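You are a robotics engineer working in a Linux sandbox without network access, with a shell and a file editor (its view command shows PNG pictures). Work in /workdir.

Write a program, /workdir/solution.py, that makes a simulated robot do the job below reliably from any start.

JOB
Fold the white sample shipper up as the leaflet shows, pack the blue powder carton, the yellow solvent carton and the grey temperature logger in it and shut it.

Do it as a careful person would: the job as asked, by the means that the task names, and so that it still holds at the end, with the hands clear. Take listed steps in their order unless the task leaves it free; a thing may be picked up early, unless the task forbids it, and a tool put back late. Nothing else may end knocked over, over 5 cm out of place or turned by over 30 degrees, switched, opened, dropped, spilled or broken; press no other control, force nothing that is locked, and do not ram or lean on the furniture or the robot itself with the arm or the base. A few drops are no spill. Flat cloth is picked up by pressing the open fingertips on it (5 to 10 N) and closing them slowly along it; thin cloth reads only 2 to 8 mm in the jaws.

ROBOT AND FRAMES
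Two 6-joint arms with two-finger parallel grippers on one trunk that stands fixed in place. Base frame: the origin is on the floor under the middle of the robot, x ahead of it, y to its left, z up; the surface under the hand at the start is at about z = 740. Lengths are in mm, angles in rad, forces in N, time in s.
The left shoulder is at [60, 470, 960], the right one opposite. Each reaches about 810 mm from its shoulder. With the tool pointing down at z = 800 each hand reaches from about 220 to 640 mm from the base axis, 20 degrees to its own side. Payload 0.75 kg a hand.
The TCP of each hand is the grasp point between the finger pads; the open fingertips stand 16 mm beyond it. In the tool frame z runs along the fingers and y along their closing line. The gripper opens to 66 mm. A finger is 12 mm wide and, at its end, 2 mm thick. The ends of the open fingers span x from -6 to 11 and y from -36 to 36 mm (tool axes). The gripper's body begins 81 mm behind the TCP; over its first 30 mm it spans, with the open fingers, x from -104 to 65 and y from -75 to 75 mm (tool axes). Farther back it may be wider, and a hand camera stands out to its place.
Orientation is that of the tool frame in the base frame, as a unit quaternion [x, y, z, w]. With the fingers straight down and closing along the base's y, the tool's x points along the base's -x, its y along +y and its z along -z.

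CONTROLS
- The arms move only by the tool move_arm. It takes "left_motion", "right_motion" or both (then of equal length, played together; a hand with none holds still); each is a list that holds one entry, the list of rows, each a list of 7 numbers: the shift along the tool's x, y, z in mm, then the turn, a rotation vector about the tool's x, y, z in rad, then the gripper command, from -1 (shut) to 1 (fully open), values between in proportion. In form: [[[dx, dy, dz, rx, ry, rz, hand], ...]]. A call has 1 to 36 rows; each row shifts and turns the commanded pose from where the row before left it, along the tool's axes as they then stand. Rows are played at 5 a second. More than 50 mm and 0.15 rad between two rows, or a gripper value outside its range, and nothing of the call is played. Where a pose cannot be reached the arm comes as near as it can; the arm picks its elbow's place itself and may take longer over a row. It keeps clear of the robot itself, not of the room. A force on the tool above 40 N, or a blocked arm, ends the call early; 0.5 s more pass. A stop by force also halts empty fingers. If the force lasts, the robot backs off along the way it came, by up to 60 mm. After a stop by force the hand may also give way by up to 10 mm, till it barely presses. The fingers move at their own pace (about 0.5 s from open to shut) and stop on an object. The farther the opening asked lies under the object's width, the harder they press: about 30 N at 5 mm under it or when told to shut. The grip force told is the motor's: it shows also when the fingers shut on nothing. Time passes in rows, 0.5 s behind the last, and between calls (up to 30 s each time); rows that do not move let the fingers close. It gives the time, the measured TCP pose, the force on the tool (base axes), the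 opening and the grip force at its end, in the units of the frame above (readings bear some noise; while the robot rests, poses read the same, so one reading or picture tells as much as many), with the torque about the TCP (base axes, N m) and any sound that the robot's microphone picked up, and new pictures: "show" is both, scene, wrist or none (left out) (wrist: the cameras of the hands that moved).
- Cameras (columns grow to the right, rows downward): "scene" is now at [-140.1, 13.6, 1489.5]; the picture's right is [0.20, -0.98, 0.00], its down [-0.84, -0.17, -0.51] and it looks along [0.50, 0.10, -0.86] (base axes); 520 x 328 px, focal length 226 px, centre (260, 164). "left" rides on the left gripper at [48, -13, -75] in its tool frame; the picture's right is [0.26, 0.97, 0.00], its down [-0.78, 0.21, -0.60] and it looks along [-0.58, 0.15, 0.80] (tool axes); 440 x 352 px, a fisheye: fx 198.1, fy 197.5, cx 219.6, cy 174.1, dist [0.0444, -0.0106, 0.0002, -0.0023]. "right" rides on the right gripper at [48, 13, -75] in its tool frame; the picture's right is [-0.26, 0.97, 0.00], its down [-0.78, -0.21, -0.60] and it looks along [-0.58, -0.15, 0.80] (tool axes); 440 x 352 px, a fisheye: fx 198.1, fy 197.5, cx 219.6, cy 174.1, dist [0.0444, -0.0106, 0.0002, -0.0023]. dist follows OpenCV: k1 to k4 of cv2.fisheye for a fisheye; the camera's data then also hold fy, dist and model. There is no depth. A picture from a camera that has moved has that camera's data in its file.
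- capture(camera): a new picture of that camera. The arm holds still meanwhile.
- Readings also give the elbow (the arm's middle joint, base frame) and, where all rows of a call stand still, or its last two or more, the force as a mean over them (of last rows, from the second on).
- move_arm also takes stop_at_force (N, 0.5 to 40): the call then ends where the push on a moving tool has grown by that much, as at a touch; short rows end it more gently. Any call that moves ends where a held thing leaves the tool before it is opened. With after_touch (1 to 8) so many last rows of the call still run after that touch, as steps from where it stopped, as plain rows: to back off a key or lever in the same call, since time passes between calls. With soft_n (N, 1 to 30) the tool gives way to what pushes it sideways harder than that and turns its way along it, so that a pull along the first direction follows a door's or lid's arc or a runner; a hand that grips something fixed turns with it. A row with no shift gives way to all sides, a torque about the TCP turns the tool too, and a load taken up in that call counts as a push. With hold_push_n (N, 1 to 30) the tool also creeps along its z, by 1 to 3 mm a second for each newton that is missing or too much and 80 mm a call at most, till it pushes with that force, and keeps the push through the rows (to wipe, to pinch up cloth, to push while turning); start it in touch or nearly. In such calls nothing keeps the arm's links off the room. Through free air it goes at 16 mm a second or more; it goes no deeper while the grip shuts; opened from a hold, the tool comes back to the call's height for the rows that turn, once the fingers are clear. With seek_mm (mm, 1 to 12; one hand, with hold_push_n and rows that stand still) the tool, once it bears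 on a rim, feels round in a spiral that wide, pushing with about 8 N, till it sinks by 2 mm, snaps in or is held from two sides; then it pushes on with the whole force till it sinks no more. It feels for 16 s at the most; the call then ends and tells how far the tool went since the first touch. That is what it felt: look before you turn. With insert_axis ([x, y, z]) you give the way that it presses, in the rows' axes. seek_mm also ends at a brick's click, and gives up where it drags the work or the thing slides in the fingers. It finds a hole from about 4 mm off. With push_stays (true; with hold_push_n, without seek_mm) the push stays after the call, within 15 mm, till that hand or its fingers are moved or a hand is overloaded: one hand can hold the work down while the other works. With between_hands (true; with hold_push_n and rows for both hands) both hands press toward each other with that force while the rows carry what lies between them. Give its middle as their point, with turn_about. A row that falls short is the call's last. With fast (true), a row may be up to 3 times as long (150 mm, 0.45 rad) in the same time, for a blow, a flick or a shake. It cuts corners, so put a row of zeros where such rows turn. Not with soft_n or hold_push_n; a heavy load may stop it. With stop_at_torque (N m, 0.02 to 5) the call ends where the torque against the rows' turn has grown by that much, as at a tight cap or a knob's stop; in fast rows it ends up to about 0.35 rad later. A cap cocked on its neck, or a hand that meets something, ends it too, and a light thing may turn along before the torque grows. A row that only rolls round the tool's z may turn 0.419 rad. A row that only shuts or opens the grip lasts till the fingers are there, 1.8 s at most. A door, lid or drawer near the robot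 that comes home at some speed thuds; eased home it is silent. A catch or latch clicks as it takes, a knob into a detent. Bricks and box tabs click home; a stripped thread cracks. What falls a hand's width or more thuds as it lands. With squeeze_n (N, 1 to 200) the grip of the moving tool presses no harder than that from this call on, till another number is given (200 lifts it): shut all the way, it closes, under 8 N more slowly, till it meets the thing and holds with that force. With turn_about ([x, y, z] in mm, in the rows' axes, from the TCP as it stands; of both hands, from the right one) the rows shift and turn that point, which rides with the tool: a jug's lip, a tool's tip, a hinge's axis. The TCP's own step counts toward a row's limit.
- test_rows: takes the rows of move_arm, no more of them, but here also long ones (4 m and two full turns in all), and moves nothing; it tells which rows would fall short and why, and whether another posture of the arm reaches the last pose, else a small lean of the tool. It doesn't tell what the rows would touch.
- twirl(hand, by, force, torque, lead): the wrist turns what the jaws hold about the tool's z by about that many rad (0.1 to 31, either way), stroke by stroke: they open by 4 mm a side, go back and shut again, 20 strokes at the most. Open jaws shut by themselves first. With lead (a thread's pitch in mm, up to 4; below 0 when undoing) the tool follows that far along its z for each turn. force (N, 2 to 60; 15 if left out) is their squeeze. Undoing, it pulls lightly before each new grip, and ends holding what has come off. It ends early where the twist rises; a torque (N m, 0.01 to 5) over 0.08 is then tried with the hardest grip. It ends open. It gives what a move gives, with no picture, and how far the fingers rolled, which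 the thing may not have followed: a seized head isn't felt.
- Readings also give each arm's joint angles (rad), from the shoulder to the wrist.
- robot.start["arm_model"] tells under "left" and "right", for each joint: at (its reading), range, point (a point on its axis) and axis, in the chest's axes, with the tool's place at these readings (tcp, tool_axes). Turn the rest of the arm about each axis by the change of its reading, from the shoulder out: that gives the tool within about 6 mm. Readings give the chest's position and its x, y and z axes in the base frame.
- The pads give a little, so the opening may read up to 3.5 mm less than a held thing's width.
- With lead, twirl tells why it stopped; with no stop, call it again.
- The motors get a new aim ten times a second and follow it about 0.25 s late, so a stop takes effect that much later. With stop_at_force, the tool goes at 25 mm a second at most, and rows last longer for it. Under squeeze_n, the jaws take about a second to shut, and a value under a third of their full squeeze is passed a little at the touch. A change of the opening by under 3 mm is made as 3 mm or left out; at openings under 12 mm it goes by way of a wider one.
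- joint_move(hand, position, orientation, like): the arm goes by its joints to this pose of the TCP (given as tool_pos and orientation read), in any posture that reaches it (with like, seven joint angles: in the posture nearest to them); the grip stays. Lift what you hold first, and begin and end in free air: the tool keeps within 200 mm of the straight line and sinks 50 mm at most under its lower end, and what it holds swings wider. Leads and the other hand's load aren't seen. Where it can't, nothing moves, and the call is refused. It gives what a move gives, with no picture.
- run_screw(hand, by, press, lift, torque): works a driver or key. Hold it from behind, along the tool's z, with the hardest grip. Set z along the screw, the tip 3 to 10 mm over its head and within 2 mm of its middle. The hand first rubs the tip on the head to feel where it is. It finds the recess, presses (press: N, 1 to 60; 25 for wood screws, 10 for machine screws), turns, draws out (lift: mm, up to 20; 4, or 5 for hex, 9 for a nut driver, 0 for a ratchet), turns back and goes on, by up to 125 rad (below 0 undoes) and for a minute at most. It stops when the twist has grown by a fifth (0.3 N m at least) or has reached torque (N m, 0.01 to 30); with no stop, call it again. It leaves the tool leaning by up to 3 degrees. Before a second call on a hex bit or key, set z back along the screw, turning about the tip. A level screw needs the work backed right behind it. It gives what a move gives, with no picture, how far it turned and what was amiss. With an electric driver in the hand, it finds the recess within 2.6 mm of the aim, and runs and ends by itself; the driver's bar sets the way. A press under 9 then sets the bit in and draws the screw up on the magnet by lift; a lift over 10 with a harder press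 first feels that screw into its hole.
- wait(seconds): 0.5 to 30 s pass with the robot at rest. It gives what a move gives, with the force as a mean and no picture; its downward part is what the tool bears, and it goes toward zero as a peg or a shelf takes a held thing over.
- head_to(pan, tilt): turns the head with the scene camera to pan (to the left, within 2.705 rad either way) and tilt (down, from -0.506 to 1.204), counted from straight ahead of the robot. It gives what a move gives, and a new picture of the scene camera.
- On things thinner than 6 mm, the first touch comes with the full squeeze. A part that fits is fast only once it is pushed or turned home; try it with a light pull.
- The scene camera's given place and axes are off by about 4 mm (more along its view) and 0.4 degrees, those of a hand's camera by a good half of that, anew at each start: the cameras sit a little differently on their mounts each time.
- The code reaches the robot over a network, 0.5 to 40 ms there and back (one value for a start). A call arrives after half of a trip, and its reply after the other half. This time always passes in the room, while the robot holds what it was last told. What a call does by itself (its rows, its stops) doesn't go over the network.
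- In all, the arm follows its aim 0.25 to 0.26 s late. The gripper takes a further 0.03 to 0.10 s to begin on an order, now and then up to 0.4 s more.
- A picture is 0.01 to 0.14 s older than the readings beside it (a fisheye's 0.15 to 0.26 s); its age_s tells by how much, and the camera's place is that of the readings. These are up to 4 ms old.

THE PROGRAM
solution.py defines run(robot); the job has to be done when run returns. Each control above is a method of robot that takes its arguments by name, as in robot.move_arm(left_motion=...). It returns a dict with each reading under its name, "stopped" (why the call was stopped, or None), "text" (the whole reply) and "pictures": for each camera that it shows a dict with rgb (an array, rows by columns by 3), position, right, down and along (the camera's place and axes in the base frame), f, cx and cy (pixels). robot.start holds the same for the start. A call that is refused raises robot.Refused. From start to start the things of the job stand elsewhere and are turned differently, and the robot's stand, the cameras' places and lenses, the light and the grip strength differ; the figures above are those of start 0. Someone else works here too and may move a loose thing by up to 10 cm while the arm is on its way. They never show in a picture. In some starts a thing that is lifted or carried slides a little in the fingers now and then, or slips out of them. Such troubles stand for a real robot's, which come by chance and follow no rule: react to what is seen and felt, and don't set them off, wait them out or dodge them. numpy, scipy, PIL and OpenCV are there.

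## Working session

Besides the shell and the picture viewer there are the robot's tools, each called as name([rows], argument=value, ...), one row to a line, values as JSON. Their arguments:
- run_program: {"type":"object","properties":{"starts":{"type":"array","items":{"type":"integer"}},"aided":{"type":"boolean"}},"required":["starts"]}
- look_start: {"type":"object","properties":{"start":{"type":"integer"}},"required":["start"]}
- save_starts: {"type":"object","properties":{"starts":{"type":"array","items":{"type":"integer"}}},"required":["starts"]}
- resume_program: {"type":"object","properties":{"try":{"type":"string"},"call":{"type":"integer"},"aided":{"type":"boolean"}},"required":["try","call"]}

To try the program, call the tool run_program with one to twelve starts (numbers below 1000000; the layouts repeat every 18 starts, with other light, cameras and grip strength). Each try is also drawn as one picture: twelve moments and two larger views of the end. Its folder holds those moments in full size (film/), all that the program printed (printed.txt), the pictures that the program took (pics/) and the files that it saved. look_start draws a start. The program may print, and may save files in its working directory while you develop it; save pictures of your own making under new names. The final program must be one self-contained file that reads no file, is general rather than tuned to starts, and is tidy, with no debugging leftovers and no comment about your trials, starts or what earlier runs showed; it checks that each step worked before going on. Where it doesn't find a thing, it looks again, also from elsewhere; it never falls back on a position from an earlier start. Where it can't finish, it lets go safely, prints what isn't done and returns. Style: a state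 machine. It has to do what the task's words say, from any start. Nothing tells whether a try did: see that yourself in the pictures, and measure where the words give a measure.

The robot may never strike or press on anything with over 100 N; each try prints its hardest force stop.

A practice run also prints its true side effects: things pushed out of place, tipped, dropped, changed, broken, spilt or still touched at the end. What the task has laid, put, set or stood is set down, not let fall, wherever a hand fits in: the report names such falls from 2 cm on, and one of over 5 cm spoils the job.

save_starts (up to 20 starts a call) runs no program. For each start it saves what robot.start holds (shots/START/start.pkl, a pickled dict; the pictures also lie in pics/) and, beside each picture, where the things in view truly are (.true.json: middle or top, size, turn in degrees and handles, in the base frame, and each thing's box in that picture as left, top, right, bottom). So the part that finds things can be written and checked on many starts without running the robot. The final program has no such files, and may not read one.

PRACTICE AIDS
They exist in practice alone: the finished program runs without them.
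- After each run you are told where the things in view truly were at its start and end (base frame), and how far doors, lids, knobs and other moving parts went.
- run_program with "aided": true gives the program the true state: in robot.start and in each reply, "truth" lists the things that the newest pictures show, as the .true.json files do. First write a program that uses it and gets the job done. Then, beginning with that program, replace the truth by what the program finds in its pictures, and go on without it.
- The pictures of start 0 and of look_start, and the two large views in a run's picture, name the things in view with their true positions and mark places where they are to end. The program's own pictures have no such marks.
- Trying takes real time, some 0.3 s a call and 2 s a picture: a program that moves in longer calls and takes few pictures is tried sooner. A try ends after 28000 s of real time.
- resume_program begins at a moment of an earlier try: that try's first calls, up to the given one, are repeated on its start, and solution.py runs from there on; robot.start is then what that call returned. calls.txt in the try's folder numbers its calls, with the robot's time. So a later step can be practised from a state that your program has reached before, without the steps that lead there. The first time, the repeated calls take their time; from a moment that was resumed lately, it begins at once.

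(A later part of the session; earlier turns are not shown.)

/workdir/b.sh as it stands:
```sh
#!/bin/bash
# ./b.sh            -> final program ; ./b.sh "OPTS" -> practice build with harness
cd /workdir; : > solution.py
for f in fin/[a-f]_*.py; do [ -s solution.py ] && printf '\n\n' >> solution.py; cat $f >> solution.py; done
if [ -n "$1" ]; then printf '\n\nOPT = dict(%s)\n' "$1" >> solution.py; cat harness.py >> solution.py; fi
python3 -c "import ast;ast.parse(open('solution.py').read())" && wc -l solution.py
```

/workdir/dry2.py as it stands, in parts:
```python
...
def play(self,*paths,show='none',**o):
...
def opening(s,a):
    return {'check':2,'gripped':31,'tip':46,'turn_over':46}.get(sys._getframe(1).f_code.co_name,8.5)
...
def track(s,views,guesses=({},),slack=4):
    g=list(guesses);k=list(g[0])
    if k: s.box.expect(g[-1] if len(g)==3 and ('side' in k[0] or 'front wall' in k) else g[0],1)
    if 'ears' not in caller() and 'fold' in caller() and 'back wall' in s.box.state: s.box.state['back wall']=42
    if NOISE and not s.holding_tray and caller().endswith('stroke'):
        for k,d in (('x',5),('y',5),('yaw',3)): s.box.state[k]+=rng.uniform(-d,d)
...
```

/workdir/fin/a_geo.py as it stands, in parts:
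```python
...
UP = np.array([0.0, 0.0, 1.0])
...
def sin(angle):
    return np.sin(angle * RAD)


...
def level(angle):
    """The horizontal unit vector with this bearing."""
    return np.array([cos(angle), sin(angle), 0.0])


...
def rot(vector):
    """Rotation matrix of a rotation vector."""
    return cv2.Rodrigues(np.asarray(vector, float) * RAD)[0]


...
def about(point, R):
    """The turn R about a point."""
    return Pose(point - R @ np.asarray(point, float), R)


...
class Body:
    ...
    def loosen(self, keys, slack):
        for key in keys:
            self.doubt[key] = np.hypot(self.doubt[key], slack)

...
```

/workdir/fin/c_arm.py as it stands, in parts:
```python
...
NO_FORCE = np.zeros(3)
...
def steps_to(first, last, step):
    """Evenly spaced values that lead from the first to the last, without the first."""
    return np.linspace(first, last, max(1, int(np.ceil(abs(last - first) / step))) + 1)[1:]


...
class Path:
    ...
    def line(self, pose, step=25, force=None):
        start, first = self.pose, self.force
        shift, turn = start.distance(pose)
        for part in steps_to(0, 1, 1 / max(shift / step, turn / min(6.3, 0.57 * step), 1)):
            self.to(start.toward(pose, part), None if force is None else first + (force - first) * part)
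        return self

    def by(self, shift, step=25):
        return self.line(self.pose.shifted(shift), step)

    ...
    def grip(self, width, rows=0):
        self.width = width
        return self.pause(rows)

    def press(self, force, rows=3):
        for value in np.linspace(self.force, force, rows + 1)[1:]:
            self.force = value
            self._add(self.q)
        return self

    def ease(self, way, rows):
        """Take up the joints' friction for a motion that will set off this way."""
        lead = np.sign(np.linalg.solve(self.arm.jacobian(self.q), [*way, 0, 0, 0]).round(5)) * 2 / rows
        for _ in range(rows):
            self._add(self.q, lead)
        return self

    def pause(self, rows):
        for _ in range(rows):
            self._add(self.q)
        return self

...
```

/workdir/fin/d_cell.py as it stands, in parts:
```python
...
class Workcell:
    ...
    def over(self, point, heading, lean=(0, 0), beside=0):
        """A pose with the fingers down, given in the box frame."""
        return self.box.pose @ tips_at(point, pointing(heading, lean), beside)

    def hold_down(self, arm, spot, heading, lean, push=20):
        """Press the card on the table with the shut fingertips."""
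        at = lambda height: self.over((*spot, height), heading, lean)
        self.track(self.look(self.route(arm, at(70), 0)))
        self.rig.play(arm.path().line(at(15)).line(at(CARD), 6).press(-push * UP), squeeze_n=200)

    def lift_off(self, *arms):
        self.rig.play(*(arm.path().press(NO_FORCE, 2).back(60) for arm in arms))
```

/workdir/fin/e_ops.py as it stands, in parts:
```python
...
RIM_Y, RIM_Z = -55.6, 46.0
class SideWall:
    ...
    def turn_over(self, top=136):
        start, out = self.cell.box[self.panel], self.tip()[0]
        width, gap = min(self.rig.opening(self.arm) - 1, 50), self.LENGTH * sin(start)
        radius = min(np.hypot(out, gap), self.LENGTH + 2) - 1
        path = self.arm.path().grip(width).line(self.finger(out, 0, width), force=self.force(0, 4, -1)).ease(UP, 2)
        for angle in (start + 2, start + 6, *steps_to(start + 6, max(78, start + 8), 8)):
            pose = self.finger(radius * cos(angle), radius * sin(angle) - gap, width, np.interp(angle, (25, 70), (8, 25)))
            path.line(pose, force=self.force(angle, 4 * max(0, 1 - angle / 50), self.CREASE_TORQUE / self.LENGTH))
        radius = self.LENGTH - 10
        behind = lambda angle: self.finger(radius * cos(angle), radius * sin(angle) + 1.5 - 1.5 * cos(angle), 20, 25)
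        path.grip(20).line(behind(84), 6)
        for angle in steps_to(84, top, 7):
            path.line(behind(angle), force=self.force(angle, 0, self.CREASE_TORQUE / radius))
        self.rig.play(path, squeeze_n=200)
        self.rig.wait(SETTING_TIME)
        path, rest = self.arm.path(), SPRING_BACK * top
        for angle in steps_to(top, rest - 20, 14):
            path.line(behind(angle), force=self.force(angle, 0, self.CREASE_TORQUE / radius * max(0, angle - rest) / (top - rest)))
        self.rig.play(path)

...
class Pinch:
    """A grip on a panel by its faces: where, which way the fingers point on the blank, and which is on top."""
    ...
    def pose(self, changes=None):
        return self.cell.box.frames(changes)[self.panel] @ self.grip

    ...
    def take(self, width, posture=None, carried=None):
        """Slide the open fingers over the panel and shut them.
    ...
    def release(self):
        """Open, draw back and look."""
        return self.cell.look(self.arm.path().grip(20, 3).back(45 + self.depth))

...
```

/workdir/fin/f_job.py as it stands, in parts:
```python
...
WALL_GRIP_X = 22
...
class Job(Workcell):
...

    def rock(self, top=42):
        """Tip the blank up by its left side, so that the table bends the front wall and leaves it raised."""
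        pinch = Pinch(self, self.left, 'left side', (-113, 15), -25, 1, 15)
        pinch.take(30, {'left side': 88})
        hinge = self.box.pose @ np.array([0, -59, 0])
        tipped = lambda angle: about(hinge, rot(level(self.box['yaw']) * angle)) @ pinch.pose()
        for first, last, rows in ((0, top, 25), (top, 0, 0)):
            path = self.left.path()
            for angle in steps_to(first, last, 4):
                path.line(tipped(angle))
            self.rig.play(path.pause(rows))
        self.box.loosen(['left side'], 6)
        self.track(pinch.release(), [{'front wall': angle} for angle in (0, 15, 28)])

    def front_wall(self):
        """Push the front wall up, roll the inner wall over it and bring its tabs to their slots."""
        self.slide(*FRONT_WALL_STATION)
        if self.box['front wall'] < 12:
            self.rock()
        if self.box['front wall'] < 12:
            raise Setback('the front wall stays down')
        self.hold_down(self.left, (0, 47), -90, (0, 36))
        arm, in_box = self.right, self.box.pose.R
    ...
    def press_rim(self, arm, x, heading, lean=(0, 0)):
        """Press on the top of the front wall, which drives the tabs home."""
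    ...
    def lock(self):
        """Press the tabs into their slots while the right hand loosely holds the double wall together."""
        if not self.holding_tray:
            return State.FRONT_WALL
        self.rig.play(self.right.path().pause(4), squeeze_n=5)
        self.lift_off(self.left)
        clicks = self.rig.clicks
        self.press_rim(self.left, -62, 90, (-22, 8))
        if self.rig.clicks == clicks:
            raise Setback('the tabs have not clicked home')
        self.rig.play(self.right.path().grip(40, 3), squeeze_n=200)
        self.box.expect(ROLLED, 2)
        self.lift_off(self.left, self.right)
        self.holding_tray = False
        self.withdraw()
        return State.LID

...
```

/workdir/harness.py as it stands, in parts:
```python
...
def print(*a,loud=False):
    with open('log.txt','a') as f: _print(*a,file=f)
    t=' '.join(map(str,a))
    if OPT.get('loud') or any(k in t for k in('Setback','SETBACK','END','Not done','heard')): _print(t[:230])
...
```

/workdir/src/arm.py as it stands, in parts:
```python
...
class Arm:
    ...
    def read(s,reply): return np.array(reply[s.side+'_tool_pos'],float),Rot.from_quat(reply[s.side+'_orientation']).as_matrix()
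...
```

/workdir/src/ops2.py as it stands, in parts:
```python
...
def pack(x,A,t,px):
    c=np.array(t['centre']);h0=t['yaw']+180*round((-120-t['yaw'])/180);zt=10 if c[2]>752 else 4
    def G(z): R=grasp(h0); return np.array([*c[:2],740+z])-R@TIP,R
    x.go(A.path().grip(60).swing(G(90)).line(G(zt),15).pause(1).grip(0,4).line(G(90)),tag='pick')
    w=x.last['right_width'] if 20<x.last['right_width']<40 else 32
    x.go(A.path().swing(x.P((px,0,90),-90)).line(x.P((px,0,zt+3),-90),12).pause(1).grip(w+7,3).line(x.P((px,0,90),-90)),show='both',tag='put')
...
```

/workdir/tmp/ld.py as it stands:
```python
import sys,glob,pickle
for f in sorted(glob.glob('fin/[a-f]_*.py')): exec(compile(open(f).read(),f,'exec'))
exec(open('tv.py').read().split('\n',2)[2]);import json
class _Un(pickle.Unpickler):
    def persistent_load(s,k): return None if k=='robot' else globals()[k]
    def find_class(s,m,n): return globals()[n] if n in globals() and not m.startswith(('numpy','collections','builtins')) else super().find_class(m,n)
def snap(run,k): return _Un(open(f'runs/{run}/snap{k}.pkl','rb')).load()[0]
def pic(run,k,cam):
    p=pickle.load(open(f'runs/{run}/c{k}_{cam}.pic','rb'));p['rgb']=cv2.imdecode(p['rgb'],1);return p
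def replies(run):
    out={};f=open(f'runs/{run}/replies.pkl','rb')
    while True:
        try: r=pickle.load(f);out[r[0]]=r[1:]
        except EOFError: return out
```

View /workdir/tmp/a.png

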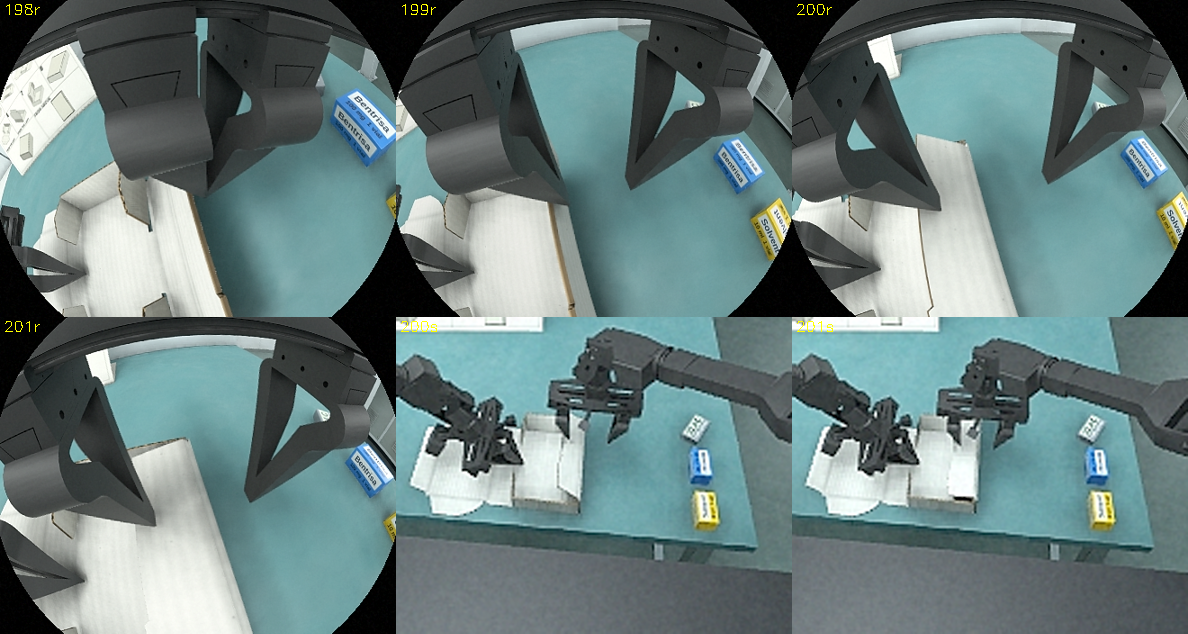

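```bash
cd /workdir
python3 - <<'E'
p='fin/f_job.py';s=open(p).read()
a=s.index("    def rock(self");b=s.index("    def front_wall(self)")
s=s[:a]+'''    def rock(self, top=42):
        """Pin the front wall to the table and tip the rest up by the left side, which leaves the wall raised."""
        self.hold_down(self.right, (0, -90), 180, (0, -28))
        pinch = Pinch(self, self.left, 'left side', (-113, 15), -25, 1)
        pinch.take(30, {'left side': 88})
        hinge = self.box.pose @ np.array([0, -59, 0])
        tipped = lambda angle: about(hinge, rot(level(self.box['yaw']) * angle)) @ pinch.pose()
        for first, last, rows in ((0, top, 25), (top, 22, 0)):
            path = self.left.path()
            for angle in steps_to(first, last, 4):
                path.line(tipped(angle))
            self.rig.play(path.pause(rows))
        self.rig.play(self.right.path().press(NO_FORCE, 2).by(self.box.pose.R @ [0, -45, 60]))
        path = self.left.path()
        for angle in steps_to(22, 0, 4):
            path.line(tipped(angle))
        self.rig.play(path)
        self.box.loosen(['left side'], 6)
        self.track(pinch.release(), [{'front wall': angle} for angle in (22, 10, 0)])

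'''+s[b:]
s=s.replace("""        self.rig.play(self.right.path().pause(4), squeeze_n=5)
        self.lift_off(self.left)
        clicks = self.rig.clicks
        self.press_rim(self.left, -62, 90, (-22, 8))
""","""        clicks, path = self.rig.clicks, self.right.path().ease(-UP, 2).pause(2)
        for push in (8, 15, 21):
            path.line(self.over((WALL_GRIP_X, RIM_Y, 10 - push / 4), 180), 1, -push * UP).pause(3)
        self.rig.play(path, squeeze_n=8)
        self.rig.play(self.right.path().press(-8 * UP))
        self.lift_off(self.left)
        self.press_rim(self.left, -62, 90, (-22, 8))
""")
open(p,'w').write(s)
p='fin/e_ops.py';s=open(p).read()
s=s.replace("top=136","top=149")
s=s.replace("""        width, gap = min(self.rig.opening(self.arm) - 1, 50), self.LENGTH * sin(start)
        radius = min(np.hypot(out, gap), self.LENGTH + 2) - 1
        path = self.arm.path().grip(width).line(""","""        width, gap = min(self.rig.opening(self.arm) + 3, 50), self.LENGTH * sin(start)
        radius = min(np.hypot(out, gap), self.LENGTH + 2) - 1
        self.rig.play(self.arm.path().grip(width, 1))
        path = self.arm.path().line(""")
open(p,'w').write(s)
E
python3 dry2.py 590 1 q; python3 dry2.py 724 0 | grep -E "rock|lock|turn_over"
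```

```text
FAILED the front wall stays down []
rows 1103
sides.work.turn_over 60 {'hands': 17}
front_wall.rock.hold_down 25 {}
front_wall.rock.take 27 {'lplate': 23}
front_wall.rock 52 {'lplate': 25, 'hands': 12}
front_wall.rock.release 8 {'lplate': 25}
```

```bash
cd /workdir && sed -i "s/and ('side' in k\[0\] or 'front wall' in k)/and 'side' in k[0]/" dry2.py && python3 dry2.py 590 1 q; python3 dry2.py 724 2 q;  ./b.sh "show=['front_wall','lock'], split=6, setbacks=0, stop='LID'"; cat > lg.sh <<'E'
#!/bin/bash
# lg.sh RUN STATE [grep -v pattern] : the log of the first visit on
awk -v s="$2" '$1=="=="&&$3==s{c++} c>=1' /workdir/runs/$1/log.txt | grep -v -E "${3:-XXXX}" | sed -E 's/front_wall/fw/; s/ +/ /g; s/\[ /[/g' | cut -c1-170
E
chmod +x lg.sh
```

```text
lock.press_rim 54 {'hands': 9}
lid.fold 38 {'lbox': 9}
shut 105 {'lbox': -11}
shut.lift_off 10 {'lbox': -10}
rows 2083
lock.press_rim 54 {'hands': 9}
lid.fold 38 {'lbox': 9}
shut 105 {'lbox': -11}
shut.lift_off 10 {'lbox': -10}
rows 2109
2014 solution.py
```

run_program(starts=[1,12,13,16], aided=true)

```text
start 1: the program ran to its end; ended at 71 s after 20 calls; force stops 0; side effects: none; picture: runs/044_start1/film.png
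truly, at the start (base frame, mm): white sample shipper middle [424.0, 244.0, 741.0], turned 60.0 degrees; blue powder carton middle [278.0, -93.0, 755.0], turned 45.0 degrees; white sample shipper inside top [422.0, 244.0, 743.0], turned 60.0 degrees; yellow solvent carton middle [319.0, 62.0, 755.0], turned 129.0 degrees; grey temperature logger middle [497.0, -55.0, 749.0], turned 10.0 degrees; white sample shipper back wall middle [354.0, 284.0, 741.0], turned to -0.0 degrees (shut 90.0, open 0.0); white sample shipper left back ear middle [300.0, 191.0, 741.0], turned to 0.0 degrees (shut 90.0, open 0.0); white sample shipper lid middle [289.0, 322.0, 741.0], turned to -0.0 degrees (shut 90.0, open 0.0); white sample shipper left side middle [369.0, 150.0, 741.0], turned to 0.0 degrees (shut 90.0, open 0.0); white sample shipper right back ear middle [409.0, 377.0, 741.0], turned to 0.0 degrees (shut 90.0, open 0.0); white sample shipper right side middle [478.0, 337.0, 741.0], turned to 0.0 degrees (shut 90.0, open 0.0); white sample shipper left lid wing middle [237.0, 239.0, 741.0], turned to 0.0 degrees (shut 90.0, open 0.0); white sample shipper front wall middle [493.0, 203.0, 741.0], turned to -0.0 degrees (shut 90.0, open 0.0); white sample shipper right lid wing middle [335.0, 408.0, 741.0], turned to 0.0 degrees (shut 90.0, open 0.0); white sample shipper wall top middle [515.0, 190.0, 741.0], turned to -0.0 degrees (shut 90.0, open 0.0); white sample shipper left front ear middle [441.0, 109.0, 741.0], turned to -0.0 degrees (shut 90.0, open 0.0)
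truly, at the end (base frame, mm): white sample shipper middle [424.0, 244.0, 741.0], turned 60.0 degrees; blue powder carton middle [311.0, -241.0, 755.0], turned 0.0 degrees; white sample shipper inside top [422.0, 244.0, 743.0], turned 60.0 degrees; yellow solvent carton middle [319.0, 62.0, 755.0], turned 129.0 degrees; grey temperature logger middle [522.0, -147.0, 749.0], turned 12.0 degrees; white sample shipper left front ear middle [441.0, 109.0, 741.0], turned to -0.0 degrees (shut 90.0, open 0.0); white sample shipper left side middle [369.0, 150.0, 741.0], turned to 0.0 degrees (shut 90.0, open 0.0); white sample shipper inner wall middle [536.0, 178.0, 741.0], turned to 0.0 degrees (shut 90.0, open 0.0); white sample shipper wall top middle [515.0, 190.0, 741.0], turned to -0.0 degrees (shut 90.0, open 0.0); white sample shipper right lid wing middle [335.0, 408.0, 741.0], turned to 0.0 degrees (shut 90.0, open 0.0); white sample shipper front wall middle [493.0, 203.0, 741.0], turned to -0.0 degrees (shut 90.0, open 0.0); white sample shipper lid flap middle [227.0, 358.0, 741.0], turned to 0.0 degrees (shut 90.0, open 0.0); white sample shipper lid middle [289.0, 322.0, 741.0], turned to -0.0 degrees (shut 90.0, open 0.0); white sample shipper right back ear middle [409.0, 377.0, 741.0], turned to 0.0 degrees (shut 90.0, open 0.0); white sample shipper left back ear middle [300.0, 191.0, 741.0], turned to 0.0 degrees (shut 90.0, open 0.0); white sample shipper back wall middle [354.0, 284.0, 741.0], turned to -0.0 degrees (shut 90.0, open 0.0)
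truly, parts that move: white sample shipper back wall turns from 90 (shut) to 0 (open) degrees: -0 at the start, -0 to -0 on the way, -0 at the end; white sample shipper left back ear turns from 90 (shut) to 0 (open) degrees: 0 at the start, 0 to 0 on the way, 0 at the end; white sample shipper lid turns from 90 (shut) to 0 (open) degrees: -0 at the start, -0 to -0 on the way, -0 at the end; white sample shipper left side turns from 90 (shut) to 0 (open) degrees: 0 at the start, 0 to 0 on the way, 0 at the end; white sample shipper right back ear turns from 90 (shut) to 0 (open) degrees: 0 at the start, 0 to 0 on the way, 0 at the end; white sample shipper right side turns from 90 (shut) to 0 (open) degrees: 0 at the start, 0 to 0 on the way, 0 at the end; white sample shipper left lid wing turns from 90 (shut) to 0 (open) degrees: 0 at the start, 0 to 0 on the way, 0 at the end; white sample shipper front wall turns from 90 (shut) to 0 (open) degrees: -0 at the start, -0 to -0 on the way, -0 at the end
20 SETBACK [('clear', 1519), ('run', 1402)]
END t=71 real=39 at 424 244 60 err 2 -4 -0

start 12: the program ran to its end; ended at 319 s after 116 calls; force stops 0; side effects: shipper is still touched; shipper right side is still touched; picture: runs/044_start12/film.png
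truly, at the start (base frame, mm): white sample shipper middle [515.0, 213.0, 741.0], turned 120.0 degrees; blue powder carton middle [406.0, -81.0, 755.0], turned 157.0 degrees; white sample shipper inside top [513.0, 213.0, 743.0], turned 120.0 degrees; yellow solvent carton middle [518.0, -163.0, 755.0], turned -64.0 degrees; grey temperature logger middle [541.0, -23.0, 749.0], turned -116.0 degrees; white sample shipper right back ear middle [392.0, 267.0, 741.0], turned to 0.0 degrees (shut 90.0, open 0.0); white sample shipper right lid wing middle [329.0, 218.0, 741.0], turned to 0.0 degrees (shut 90.0, open 0.0); white sample shipper back wall middle [445.0, 173.0, 741.0], turned to -0.0 degrees (shut 90.0, open 0.0); white sample shipper right side middle [461.0, 307.0, 741.0], turned to 0.0 degrees (shut 90.0, open 0.0); white sample shipper lid middle [380.0, 135.0, 741.0], turned to -0.0 degrees (shut 90.0, open 0.0); white sample shipper lid flap middle [318.0, 99.0, 741.0], turned to 0.0 degrees (shut 90.0, open 0.0); white sample shipper right front ear middle [532.0, 348.0, 741.0], turned to -0.0 degrees (shut 90.0, open 0.0); white sample shipper front wall middle [585.0, 254.0, 741.0], turned to -0.0 degrees (shut 90.0, open 0.0); white sample shipper left back ear middle [500.0, 80.0, 741.0], turned to 0.0 degrees (shut 90.0, open 0.0); white sample shipper left lid wing middle [426.0, 49.0, 741.0], turned to 0.0 degrees (shut 90.0, open 0.0); white sample shipper wall top middle [606.0, 266.0, 741.0], turned to -0.0 degrees (shut 90.0, open 0.0)
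truly, at the end (base frame, mm): white sample shipper middle [408.0, 0.0, 741.0], turned -53.0 degrees; blue powder carton middle [403.0, -250.0, 755.0], turned 179.0 degrees; white sample shipper inside top [410.0, 1.0, 743.0], turned -53.0 degrees; yellow solvent carton middle [312.0, -248.0, 755.0], turned 0.0 degrees; grey temperature logger middle [496.0, -253.0, 749.0], turned -29.0 degrees; white sample shipper right side middle [458.0, -66.0, 763.0], turned to 100.6 degrees (shut 90.0, open 0.0); white sample shipper left side middle [356.0, 70.0, 763.0], turned to 87.2 degrees (shut 90.0, open 0.0); white sample shipper right back ear middle [522.0, -17.0, 762.0], turned to 0.4 degrees (shut 90.0, open 0.0); white sample shipper back wall middle [473.0, 49.0, 742.0], turned to 0.2 degrees (shut 90.0, open 0.0); white sample shipper left back ear middle [415.0, 123.0, 762.0], turned to -16.1 degrees (shut 90.0, open 0.0); white sample shipper right front ear middle [392.0, -115.0, 763.0], turned to 0.4 degrees (shut 90.0, open 0.0); white sample shipper front wall middle [344.0, -48.0, 742.0], turned to 0.1 degrees (shut 90.0, open 0.0); white sample shipper left front ear middle [286.0, 27.0, 763.0], turned to -16.1 degrees (shut 90.0, open 0.0); white sample shipper wall top middle [324.0, -63.0, 742.0], turned to 0.0 degrees (shut 90.0, open 0.0); white sample shipper lid middle [533.0, 94.0, 742.0], turned to -0.1 degrees (shut 90.0, open 0.0); white sample shipper right lid wing middle [594.0, 18.0, 742.0], turned to 0.7 degrees (shut 90.0, open 0.0)
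truly, parts that move: white sample shipper right back ear turns from 90 (shut) to 0 (open) degrees: 0 at the start, 0 to 0.5 on the way, 0.4 at the end; white sample shipper right lid wing turns from 90 (shut) to 0 (open) degrees: 0 at the start, 0 to 0.8 on the way, 0.7 at the end; white sample shipper back wall turns from 90 (shut) to 0 (open) degrees: -0 at the start, -0.1 to 0.2 on the way, 0.2 at the end; white sample shipper right side turns from 90 (shut) to 0 (open) degrees: 0 at the start, 0 to 105.8 on the way, 100.6 at the end; white sample shipper lid turns from 90 (shut) to 0 (open) degrees: -0 at the start, -0.2 to 0.1 on the way, -0.1 at the end; white sample shipper lid flap turns from 90 (shut) to 0 (open) degrees: 0 at the start, 0 to 0.7 on the way, 0.7 at the end; white sample shipper right front ear turns from 90 (shut) to 0 (open) degrees: -0 at the start, -0 to 0.4 on the way, 0.4 at the end; white sample shipper front wall turns from 90 (shut) to 0 (open) degrees: -0 at the start, -0 to 0.3 on the way, 0.1 at the end
116 SETBACK [('sides', 1591), ('work', 1293), ('turn_over', 1279), ('play', 986)]
END t=319 real=199 at 408 0 -53 err 1 0 -1 RS101(-60) LBE-16(+18) LS87(+1) LFE-16(+16)

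start 13: the program ran to its end; ended at 635 s after 240 calls; force stops 0; side effects: none; picture: runs/044_start13/film.png
truly, at the start (base frame, mm): white sample shipper middle [561.0, 250.0, 741.0], turned 0.0 degrees; blue powder carton middle [521.0, -51.0, 755.0], turned 76.0 degrees; white sample shipper inside top [561.0, 252.0, 743.0], turned 0.0 degrees; yellow solvent carton middle [375.0, 153.0, 755.0], turned -8.0 degrees; grey temperature logger middle [401.0, -36.0, 749.0], turned -91.0 degrees; white sample shipper left back ear middle [453.0, 331.0, 741.0], turned to 0.0 degrees (shut 90.0, open 0.0); white sample shipper left side middle [453.0, 251.0, 741.0], turned to 0.0 degrees (shut 90.0, open 0.0); white sample shipper left lid wing middle [464.0, 410.0, 741.0], turned to 0.0 degrees (shut 90.0, open 0.0); white sample shipper back wall middle [561.0, 331.0, 741.0], turned to -0.0 degrees (shut 90.0, open 0.0); white sample shipper left front ear middle [452.0, 168.0, 741.0], turned to -0.0 degrees (shut 90.0, open 0.0); white sample shipper lid middle [562.0, 407.0, 741.0], turned to -0.0 degrees (shut 90.0, open 0.0); white sample shipper lid flap middle [562.0, 478.0, 741.0], turned to 0.0 degrees (shut 90.0, open 0.0); white sample shipper front wall middle [560.0, 170.0, 741.0], turned to -0.0 degrees (shut 90.0, open 0.0); white sample shipper wall top middle [560.0, 145.0, 741.0], turned to -0.0 degrees (shut 90.0, open 0.0); white sample shipper inner wall middle [560.0, 120.0, 741.0], turned to 0.0 degrees (shut 90.0, open 0.0); white sample shipper right back ear middle [669.0, 330.0, 741.0], turned to 0.0 degrees (shut 90.0, open 0.0)
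truly, at the end (base frame, mm): white sample shipper middle [378.0, 31.0, 742.0], turned 4.0 degrees; blue powder carton middle [353.0, -247.0, 755.0], turned 179.0 degrees; white sample shipper inside top [377.0, 33.0, 743.0], turned 4.0 degrees; yellow solvent carton middle [503.0, -248.0, 755.0], turned 179.0 degrees; grey temperature logger middle [430.0, -248.0, 749.0], turned 0.0 degrees; white sample shipper lid flap middle [362.0, 258.0, 742.0], turned to 0.8 degrees (shut 90.0, open 0.0); white sample shipper left lid wing middle [269.0, 183.0, 742.0], turned to 0.6 degrees (shut 90.0, open 0.0); white sample shipper lid middle [367.0, 187.0, 742.0], turned to -0.0 degrees (shut 90.0, open 0.0); white sample shipper right lid wing middle [464.0, 196.0, 742.0], turned to 0.8 degrees (shut 90.0, open 0.0); white sample shipper back wall middle [372.0, 112.0, 742.0], turned to 0.0 degrees (shut 90.0, open 0.0); white sample shipper left back ear middle [311.0, 83.0, 763.0], turned to 87.0 degrees (shut 90.0, open 0.0); white sample shipper right back ear middle [436.0, 92.0, 763.0], turned to 87.4 degrees (shut 90.0, open 0.0)
truly, parts that move: white sample shipper left back ear turns from 90 (shut) to 0 (open) degrees: 0 at the start, -29.8 to 149.9 on the way, 87 at the end; white sample shipper left side turns from 90 (shut) to 0 (open) degrees: 0 at the start, 0 to 147 on the way, 89.1 at the end; white sample shipper left lid wing turns from 90 (shut) to 0 (open) degrees: 0 at the start, 0 to 0.8 on the way, 0.6 at the end; white sample shipper back wall turns from 90 (shut) to 0 (open) degrees: -0 at the start, -5.1 to 1.2 on the way, 0 at the end; white sample shipper left front ear turns from 90 (shut) to 0 (open) degrees: -0 at the start, -29.9 to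 149.7 on the way, 90 at the end; white sample shipper lid turns from 90 (shut) to 0 (open) degrees: -0 at the start, -0.3 to 3.7 on the way, -0 at the end; white sample shipper lid flap turns from 90 (shut) to 0 (open) degrees: 0 at the start, 0 to 0.9 on the way, 0.8 at the end; white sample shipper front wall turns from 90 (shut) to 0 (open) degrees: -0 at the start, -1.3 to 91.3 on the way, 89.3 at the end
232 lock.press_rim heard: click, click
END t=635 real=512 at 378 31 4 err 5 -2 -3 LBE87(+0) LS89(-0) LFE90(-1) IW90(+7) WT89(-7) FW89(+1) RBE87(+0) RS89(-0) RFE90(-1)

start 16: the program ran to its end; ended at 551 s after 203 calls; force stops 0; side effects: shipper is still touched; shipper front is still touched; shipper inner is still touched; picture: runs/044_start16/film.png
truly, at the start (base frame, mm): white sample shipper middle [462.0, 234.0, 741.0], turned -13.0 degrees; blue powder carton middle [467.0, -94.0, 755.0], turned -137.0 degrees; white sample shipper inside top [462.0, 236.0, 743.0], turned -13.0 degrees; yellow solvent carton middle [532.0, 30.0, 755.0], turned 5.0 degrees; grey temperature logger middle [465.0, -191.0, 749.0], turned 162.0 degrees; white sample shipper left side middle [356.0, 259.0, 741.0], turned to 0.0 degrees (shut 90.0, open 0.0); white sample shipper back wall middle [480.0, 313.0, 741.0], turned to -0.0 degrees (shut 90.0, open 0.0); white sample shipper left back ear middle [375.0, 337.0, 741.0], turned to 0.0 degrees (shut 90.0, open 0.0); white sample shipper front wall middle [443.0, 156.0, 741.0], turned to -0.0 degrees (shut 90.0, open 0.0); white sample shipper left front ear middle [338.0, 178.0, 741.0], turned to -0.0 degrees (shut 90.0, open 0.0); white sample shipper wall top middle [438.0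, 131.0, 741.0], turned to -0.0 degrees (shut 90.0, open 0.0); white sample shipper inner wall middle [432.0, 108.0, 741.0], turned to 0.0 degrees (shut 90.0, open 0.0); white sample shipper left lid wing middle [403.0, 411.0, 741.0], turned to 0.0 degrees (shut 90.0, open 0.0); white sample shipper lid middle [497.0, 386.0, 741.0], turned to -0.0 degrees (shut 90.0, open 0.0); white sample shipper right side middle [567.0, 210.0, 741.0], turned to 0.0 degrees (shut 90.0, open 0.0); white sample shipper right back ear middle [585.0, 288.0, 741.0], turned to 0.0 degrees (shut 90.0, open 0.0)
truly, at the end (base frame, mm): white sample shipper middle [386.0, 22.0, 741.0], turned -1.0 degrees; blue powder carton middle [431.0, -248.0, 755.0], turned -180.0 degrees; white sample shipper inside top [386.0, 24.0, 743.0], turned -1.0 degrees; yellow solvent carton middle [506.0, -249.0, 755.0], turned 0.0 degrees; grey temperature logger middle [355.0, -248.0, 749.0], turned 180.0 degrees; white sample shipper front wall middle [386.0, -37.0, 763.0], turned to 89.6 degrees (shut 90.0, open 0.0); white sample shipper inner wall middle [386.0, -31.0, 764.0], turned to 100.0 degrees (shut 90.0, open 0.0); white sample shipper wall top middle [386.0, -34.0, 785.0], turned to 80.5 degrees (shut 90.0, open 0.0); white sample shipper right side middle [473.0, 21.0, 763.0], turned to 88.6 degrees (shut 90.0, open 0.0); white sample shipper left side middle [299.0, 23.0, 763.0], turned to 88.6 degrees (shut 90.0, open 0.0); white sample shipper right back ear middle [449.0, 79.0, 763.0], turned to 86.8 degrees (shut 90.0, open 0.0); white sample shipper back wall middle [387.0, 103.0, 742.0], turned to 0.2 degrees (shut 90.0, open 0.0); white sample shipper left back ear middle [324.0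, 80.0, 763.0], turned to 87.1 degrees (shut 90.0, open 0.0); white sample shipper lid middle [388.0, 178.0, 742.0], turned to -0.3 degrees (shut 90.0, open 0.0); white sample shipper right lid wing middle [485.0, 180.0, 742.0], turned to 0.9 degrees (shut 90.0, open 0.0); white sample shipper left lid wing middle [290.0, 182.0, 742.0], turned to 1.1 degrees (shut 90.0, open 0.0)
truly, parts that move: white sample shipper left side turns from 90 (shut) to 0 (open) degrees: 0 at the start, 0 to 146.1 on the way, 88.6 at the end; white sample shipper back wall turns from 90 (shut) to 0 (open) degrees: -0 at the start, -1.3 to 1.5 on the way, 0.2 at the end; white sample shipper left back ear turns from 90 (shut) to 0 (open) degrees: 0 at the start, -27.9 to 150.6 on the way, 87.1 at the end; white sample shipper front wall turns from 90 (shut) to 0 (open) degrees: -0 at the start, -0.9 to 91.5 on the way, 89.6 at the end; white sample shipper left front ear turns from 90 (shut) to 0 (open) degrees: -0 at the start, -27.9 to 150.7 on the way, 89.6 at the end; white sample shipper wall top turns from 90 (shut) to 0 (open) degrees: -0 at the start, -0.6 to 90.3 on the way, 80.5 at the end; white sample shipper inner wall turns from 90 (shut) to 0 (open) degrees: 0 at the start, 0 to 108.6 on the way, 100 at the end; white sample shipper left lid wing turns from 90 (shut) to 0 (open) degrees: 0 at the start, 0 to 1.5 on the way, 1.1 at the end
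194 lock heard: click, click
203 SETBACK [('lock', 1695), ('press_rim', 1679), ('look', 1021), ('play', 986)]
END t=551 real=432 at 386 22 -1 err -5 5 1 LBE87(-0) LS89(+0) IW100(+14) WT80(-16) FW90(+0) LFE90(-1) RFE90(-1) RBE87(-0) RS89(+0)
```

```bash
cd /workdir && ./lg.sh 044_start16 SIDES 'hold_down|miss' | grep -v -E "^(16[0-9]|17[0-6]) >" | head -70; grep -h "Setback\|ended early" runs/044_start1[26]/log.txt | cut -c1-200; ./lg.sh 044_start13 FRONT_WALL 'hold_down|rock.take|rock l' | head -32
```

```text
== 66 SIDES t=195 real=115
69 sides.work 218-0 at 409 -7 -55 err -7 4 1 
74 sides.work 219-0 220-0 222-0 at 410 -8 -55 err -7 4 1 LS18(-1)
81 sides.work 142-0 149-22 140-45 140-46 at 411 -8 -55 err -8 4 1 LBE-12(+14) LS86(-8) LFE-12(+12)
86 sides.work 210-0 at 411 -10 -55 err -5 6 1 LBE-12(+14) LS86(-4) LFE-12(+12)
91 sides.work 201-0 201-0 198-0 at 411 -9 -54 err -5 7 0 LBE-12(+14) LS86(-4) LFE-12(+12) RS24(-1)
98 sides.work 188-0 190-0 157-49 162-49 at 411 -7 -54 err -4 5 1 LBE-12(+14) LS86(-4) LFE-12(+12) RS82(-4)
== 100 FRONT_EARS t=295 real=174
101 slide.stroke 270-0 at 410 -7 -54 err -5 5 1 LBE-12(+14) LFE-12(+12)
105 stroke.find_box 141-0 at 384 -23 -19 err -6 4 1 LBE-12(+13) LFE-12(+12)
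105 slide.stroke 337-0 at 384 -23 -19 err -6 4 1 LBE-12(+13) LFE-12(+11)
106 slide.stroke 320-0 at 384 -23 -19 err -6 5 1 LBE-12(+13) LFE-12(+11)
110 stroke.find_box 144-0 at 380 -33 -7 err -6 5 1 LBE-12(+12) LFE-12(+10)
110 slide.stroke 347-0 at 380 -33 -7 err -5 5 1 LBE-12(+12) LFE-12(+10)
111 slide.stroke 334-0 at 380 -33 -7 err -5 5 1 LBE-12(+12) LFE-12(+10)
115 stroke.find_box 145-0 at 377 -35 -3 err -6 4 0 LBE-12(+12) LFE-12(+10)
115 slide.stroke 344-0 at 377 -35 -3 err -5 4 0 LBE-12(+12) LFE-12(+9)
119 ears.take 152-0 at 378 -36 -4 err -3 3 1 LBE-12(+11) LFE-12(+9)
124 ears.fold 196-0 192-0 171-0 at 378 -36 -4 err -5 4 1 LBE-12(+10) LFE87(+0)
125 ears.take 309-0 at 378 -36 -4 err -5 4 1 LBE-12(+10)
130 ears.fold 220-0 202-5 195-15 at 378 -36 -3 err -5 5 0 LBE-12(+9) RFE87(-0)
== 132 BACK_EARS t=393 real=248
133 slide.stroke 343-0 at 378 -35 -3 err -5 4 0 LBE-12(+8)
137 stroke.find_box 152-0 at 382 31 0 err -7 4 1 LBE-12(+8)
137 slide.stroke 350-0 at 382 31 0 err -6 5 1 LBE-12(+7)
141 ears.take 182-0 at 382 31 0 err -8 4 1 LBE-12(+6)
146 ears.fold 262-0 262-0 244-0 at 382 31 0 err -7 4 1 LBE87(-0)
147 ears.take 261-0 at 382 31 0 err -6 4 1 
152 ears.fold 252-0 236-3 230-9 at 383 31 0 err -7 4 0 RBE87(-1)
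== 154 FRONT_WALL t=471 real=329
162 rock.take 192-0 at 383 30 0 err -6 4 0 
175 fw.rock 201-0 201-0 203-0 at 384 25 -1 err -7 4 1 
183 > fw r [21.2 -179.3 69.4] F[9. 7. -6.] w0.0 386 22 741 -1 0
183 fw 241-0 at 386 22 -1 err -5 5 1 
184 > fw r [21.2 -148.2 10.9] F[-9. -7. 4.] w0.0 386 22 741 -1 0
185 > fw r [21.5 -116.6 58.9] F[-10. -10. 1.] w0.0 386 22 742 -1 0 IW6 WT7 FW48
186 > fw r [22.7 -88.9 79.1] F[-11. -14. -0.] w46.0 386 22 742 -1 1 FW84 LFE89
187 > fw r [22.8 -61.1 56.5] F[-10. -16. 6.] w65.0 386 22 741 -1 0 IW13 WT60 FW92 LFE110 RFE100
188 > fw r [25. -55.5 19.2] F[-7. -8. 6.] w46.3 386 22 741 -1 0 LS89 IW58 WT85 FW87 LFE89 RFE89 RS89
189 > fw r [24. -49.2 10.3] F[-12. -15. 6.] w38.2 386 22 741 -1 0 WT90 FW90 LFE91 RFE92
190 > fw r [23.7 -53.1 13.2] F[13. 16. -4.] w14.3 386 22 742 -1 1 IW96 WT74 LFE90 RFE90
191 > fw r [24.6 -56.6 11.6] F[9. 11. -5.] w8.3 386 22 742 0 0 IW109 WT72
== 191 LOCK t=532 real=407
192 > lock r [24.4 -57.1 10.2] F[-2. -3. 12.] w8.8 386 22 741 0 0 IW106 WT74
193 > lock r [24.3 -56.9 7.7] F[7. 8. 14.] w9.4 386 22 741 0 0 IW103 WT78
194 lock heard: click, click
194 > lock r [22.7 -57.4 2.6] F[11. 12. 21.] w9.1 386 22 741 0 0 IW100 WT80
195 > lock r [22.7 -57.4 2.6] F[10. 11. 20.] w9.1 386 22 741 0 0
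196 > lock r [22.7 -57.4 2.6] F[-1. -1. 8.] w9.1 386 22 741 -1 0
197 > lock.lift_off l [-6.4 81.4 49. ] F[6. -6. -8.] w0.0 386 22 741 -1 0
198 > lock.press_rim l [-9.1 159.6 157.9] F[10. -7. -3.] w0.0 386 22 741 -1 0
199 > lock.press_rim l [-39.2 302.2 208. ] F[9. -4. -0.] w0.0 386 22 741 -1 0
200 > lock.press_rim l [-78.9 409.7 244.5] F[-8. 3. -2.] w0.0 386 22 741 -1 0
201 > lock.press_rim l [0.1 276.4 232.8] F[-8. 5. -2.] w0.0 386 22 741 -1 0
202 > lock.press_rim l [-12.2 84.3 195.4] F[-6. 9. -0.] w0.0 386 22 741 -1 0
203 > lock.press_rim l [-68.4 -52.4 102.5] F[-5. 12. 2.] w0.0 386 22 741 -1 0
203 SETBACK [('lock', 1695), ('press_rim', 1679), ('look', 1021), ('play', 986)]
a move ended early: left hand out of reach, approached as far as the arm can: row 6 (row 6: the arm would meet the other arm; short by 13.0 mm and 0.0 rad)
halted
END t=551 real=432 at 386 22 -1 err -5 5 1 LBE87(-0) LS89(+0) IW100(+14) WT80(-16) FW90(+0) LFE90(-1) RFE90(-1) RBE87(-0) RS89(+0)
a move ended early: stopped in row 3 (right hand): the held thing left the tool; the commanded pose is now the measured one
a move ended early: left hand out of reach, approached as far as the arm can: row 6 (row 6: the arm would meet the other arm; short by 13.0 mm and 0.0 rad)
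== 180 FRONT_WALL t=535 real=392
198 > fw.rock r [-0.7 -136.1 60.5] F[8. 7. -6.] w0.0 378 27 763 1 21
200 > rock.release l [-87.7 33.3 67.8] F[5. -8. -6.] w20.0 377 29 742 0 0 LS87
201 > rock.release l [-87.6 33.5 67.8] F[5. -7. -7.] w20.0 377 29 742 0 0
201 fw.rock 205-0 206-0 206-0 at 377 29 0 err 3 4 1 
209 > fw r [21.2 -180. 68.6] F[5. 4. -6.] w0.0 380 26 741 0 0
209 fw 223-0 at 380 26 0 err 2 2 1 
210 > fw r [22.4 -147.8 10.7] F[-8. -7. 4.] w0.0 380 26 741 0 0
211 > fw r [23. -116.4 58.1] F[-8. -10. 2.] w0.0 380 26 741 0 0 IW6 WT7 FW47
212 > fw r [23.1 -87.9 77.8] F[-10. -14. 0.] w46.2 380 26 741 1 0 LFE89 FW85
213 > fw r [23.8 -58.8 54.1] F[-12. -18. 6.] w65.1 380 26 741 1 0 LFE105 IW13 WT65 FW91 RFE100
214 > fw r [26.2 -53.9 16.9] F[-11. -12. 6.] w45.9 380 26 741 0 0 LS89 LFE89 IW56 WT89 FW88 RS89 RFE89
215 > fw r [24.2 -48.8 8.8] F[-11. -13. 5.] w38.1 380 26 741 0 0 WT96
216 > fw r [25. -55.4 4.7] F[15. 20. -7.] w8.1 381 27 741 1 0 IW110 WT70 FW90
217 > fw r [24.3 -55.5 5. ] F[16. 20. -8.] w8.1 381 27 742 1 0
== 217 LOCK t=597 real=457
218 > lock r [24.5 -55.3 3.9] F[1. 1. 4.] w8.9 381 26 741 1 0 IW104 WT76
219 > lock r [24.4 -55.4 3.6] F[6. 9. 10.] w8.9 381 26 741 1 0
220 > lock r [23.9 -55.6 3.6] F[9. 12. 22.] w8.9 381 26 741 1 0
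221 > lock r [23.9 -55.6 3.6] F[7. 13. 22.] w8.9 381 26 741 1 0
222 > lock r [24.2 -55.3 4.2] F[3. 6. 12.] w8.9 381 26 741 1 0
223 > lock.lift_off l [-0.3 85.7 48.2] F[7. -7. -7.] w0.0 381 26 741 1 0
224 > lock.press_rim l [-4.4 164.2 158.3] F[8. -6. -3.] w0.0 381 26 741 1 0
225 > lock.press_rim l [-34. 301.4 208. ] F[9. -2. -0.] w0.0 381 26 741 1 0
226 > lock.press_rim l [-74.1 407.7 241.5] F[-7. 1. -3.] w0.0 381 26 741 1 0
227 > lock.press_rim l [1.9 274.5 231.8] F[-8. 6. -2.] w0.0 381 26 741 1 0
228 > lock.press_rim l [-12.2 83.7 193.9] F[-7. 9. -1.] w0.0 381 26 741 1 0
229 > lock.press_rim l [-62.9 -52.3 89.9] F[-6. 13. 1.] w0.0 381 26 741 1 0
230 > lock.press_rim l [-62.7 -53.2 88.4] F[-5. 12. 3.] w0.0 381 26 741 1 0
230 lock.press_rim 120-0 at 381 26 1 err 2 3 0 IW103(+10) WT77(-13)
231 > lock.press_rim l [-61.8 -53.7 47.1] F[2. -7. 13.] w0.0 381 26 742 1 0
232 lock.press_rim heard: click, click
```

```bash
cd /workdir && ./lg.sh 044_start12 SIDES 'hold_down' | head -20; ./lg.sh 043_start10 SIDES 'hold_down' | head -14; python3 - <<'E'
exec(open('tmp/ld.py').read())
R=replies('044_start12')
for k in range(108,117):
    n,w,kw,r,t=R[k];m=kw.get('right_motion',[[]])[0]
    print(k,n,w,len(m),[round((x[6]+1)*33) for x in m][:30],kw.get('squeeze_n'),r.get('right_width'),r.get('right_finger_force'),r.get('time_s'))
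E
```

```text
== 80 SIDES t=214 real=136
83 sides.work 226-0 at 405 0 -55 err -0 2 1 
84 bite.feel left miss -0.2
88 sides.work 148-58 209-0 208-0 at 409 -3 -55 err 0 2 1 LS37(-2)
89 bite.feel left miss -0.5
95 sides.work 172-0 200-18 151-64 151-65 at 409 -4 -55 err -1 4 1 LBE-16(+18) LS87(-7) LFE-16(+16)
100 sides.work 206-0 at 409 -4 -55 err 1 2 1 LBE-16(+18) LFE-16(+16)
101 bite.feel right miss -1.0
105 sides.work 207-0 208-0 206-0 at 408 -3 -54 err 1 2 0 LBE-16(+18) LFE-16(+16)
106 bite.feel right miss 0.0
110 sides.work 153-32 153-30 190-0 at 408 -2 -54 err 1 2 0 RS42(-1) LBE-16(+18) LFE-16(+16)
111 bite.feel right miss -0.5
116 SETBACK [('sides', 1591), ('work', 1293), ('turn_over', 1279), ('play', 986)]
a move ended early: stopped in row 3 (right hand): the held thing left the tool; the commanded pose is now the measured one
halted
END t=319 real=199 at 408 0 -53 err 1 0 -1 RS101(-60) LBE-16(+18) LS87(+1) LFE-16(+16)
== 66 SIDES t=203 real=129
69 sides.work 228-0 at 401 -3 -54 err 2 1 0 
70 bite.feel left miss 0.4
74 sides.work 157-36 224-0 225-0 at 405 -7 -54 err 2 1 -0 LS37(-1)
75 bite.feel left miss -0.2
80 sides.work 170-0 160-54 160-42 162-44 at 405 -7 -54 err 2 1 -0 LS81(-1)
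85 sides.work 214-0 at 406 -5 -54 err 1 2 -0 
86 bite.feel right miss 0.4
90 sides.work 165-24 207-0 205-0 at 406 -5 -54 err 2 2 0 RS35(-1)
91 bite.feel right miss -0.5
95 SETBACK [('sides', 1590), ('work', 1292), ('turn_over', 1278), ('play', 986)]
Setback while raising the sides: a move ended early: stopped in row 3 (right hand): the held thing left the tool; the commanded pose is now the measured one.
101 recover.find_box 133-7 at 395 16 -55 err 1 2 1 RS61(-27)
106 recover.inspect 403-8 404-8 403-8 401-8 at 395 16 -55 err 2 1 1 RS61(-25)
108 move_arm sides.work.lift 19 [0, 0, 0, 0, 0, 0, 0, 0, 0, 0, 0, 0, 0, 0, 0, 0, 0, 0, 0] None 18.9 1.3 294.8
109 move_arm sides.work.lift 2 [66, 66] 200 65.8 0.0 296.2
110 move_arm sides.work 5 [46, 46, 46, 46, 46] None 45.8 0.1 297.8
111 move_arm sides.work.bite 9 [46, 46, 46, 46, 46, 46, 46, 46, 46] 200 45.8 0.0 300.4
112 move_arm sides.work.bite 6 [0, 0, 0, 0, 0, 0] 4 21.3 0.7 302.2
113 move_arm sides.work.turn_over 1 [24] None 24.8 1.0 303.0
114 move_arm sides.work.turn_over 26 [24, 24, 24, 24, 24, 24, 24, 24, 24, 24, 20, 20, 20, 20, 20, 20, 20, 20, 20, 20, 20, 20, 20, 20, 20, 20] 200 21.3 5.4 308.7
115 wait work.turn_over.wait 0 [] None 21.3 5.7 317.2
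116 move_arm sides.work.turn_over 6 [20, 20, 20, 20, 20, 20] None 19.6 0.5 318.8
```

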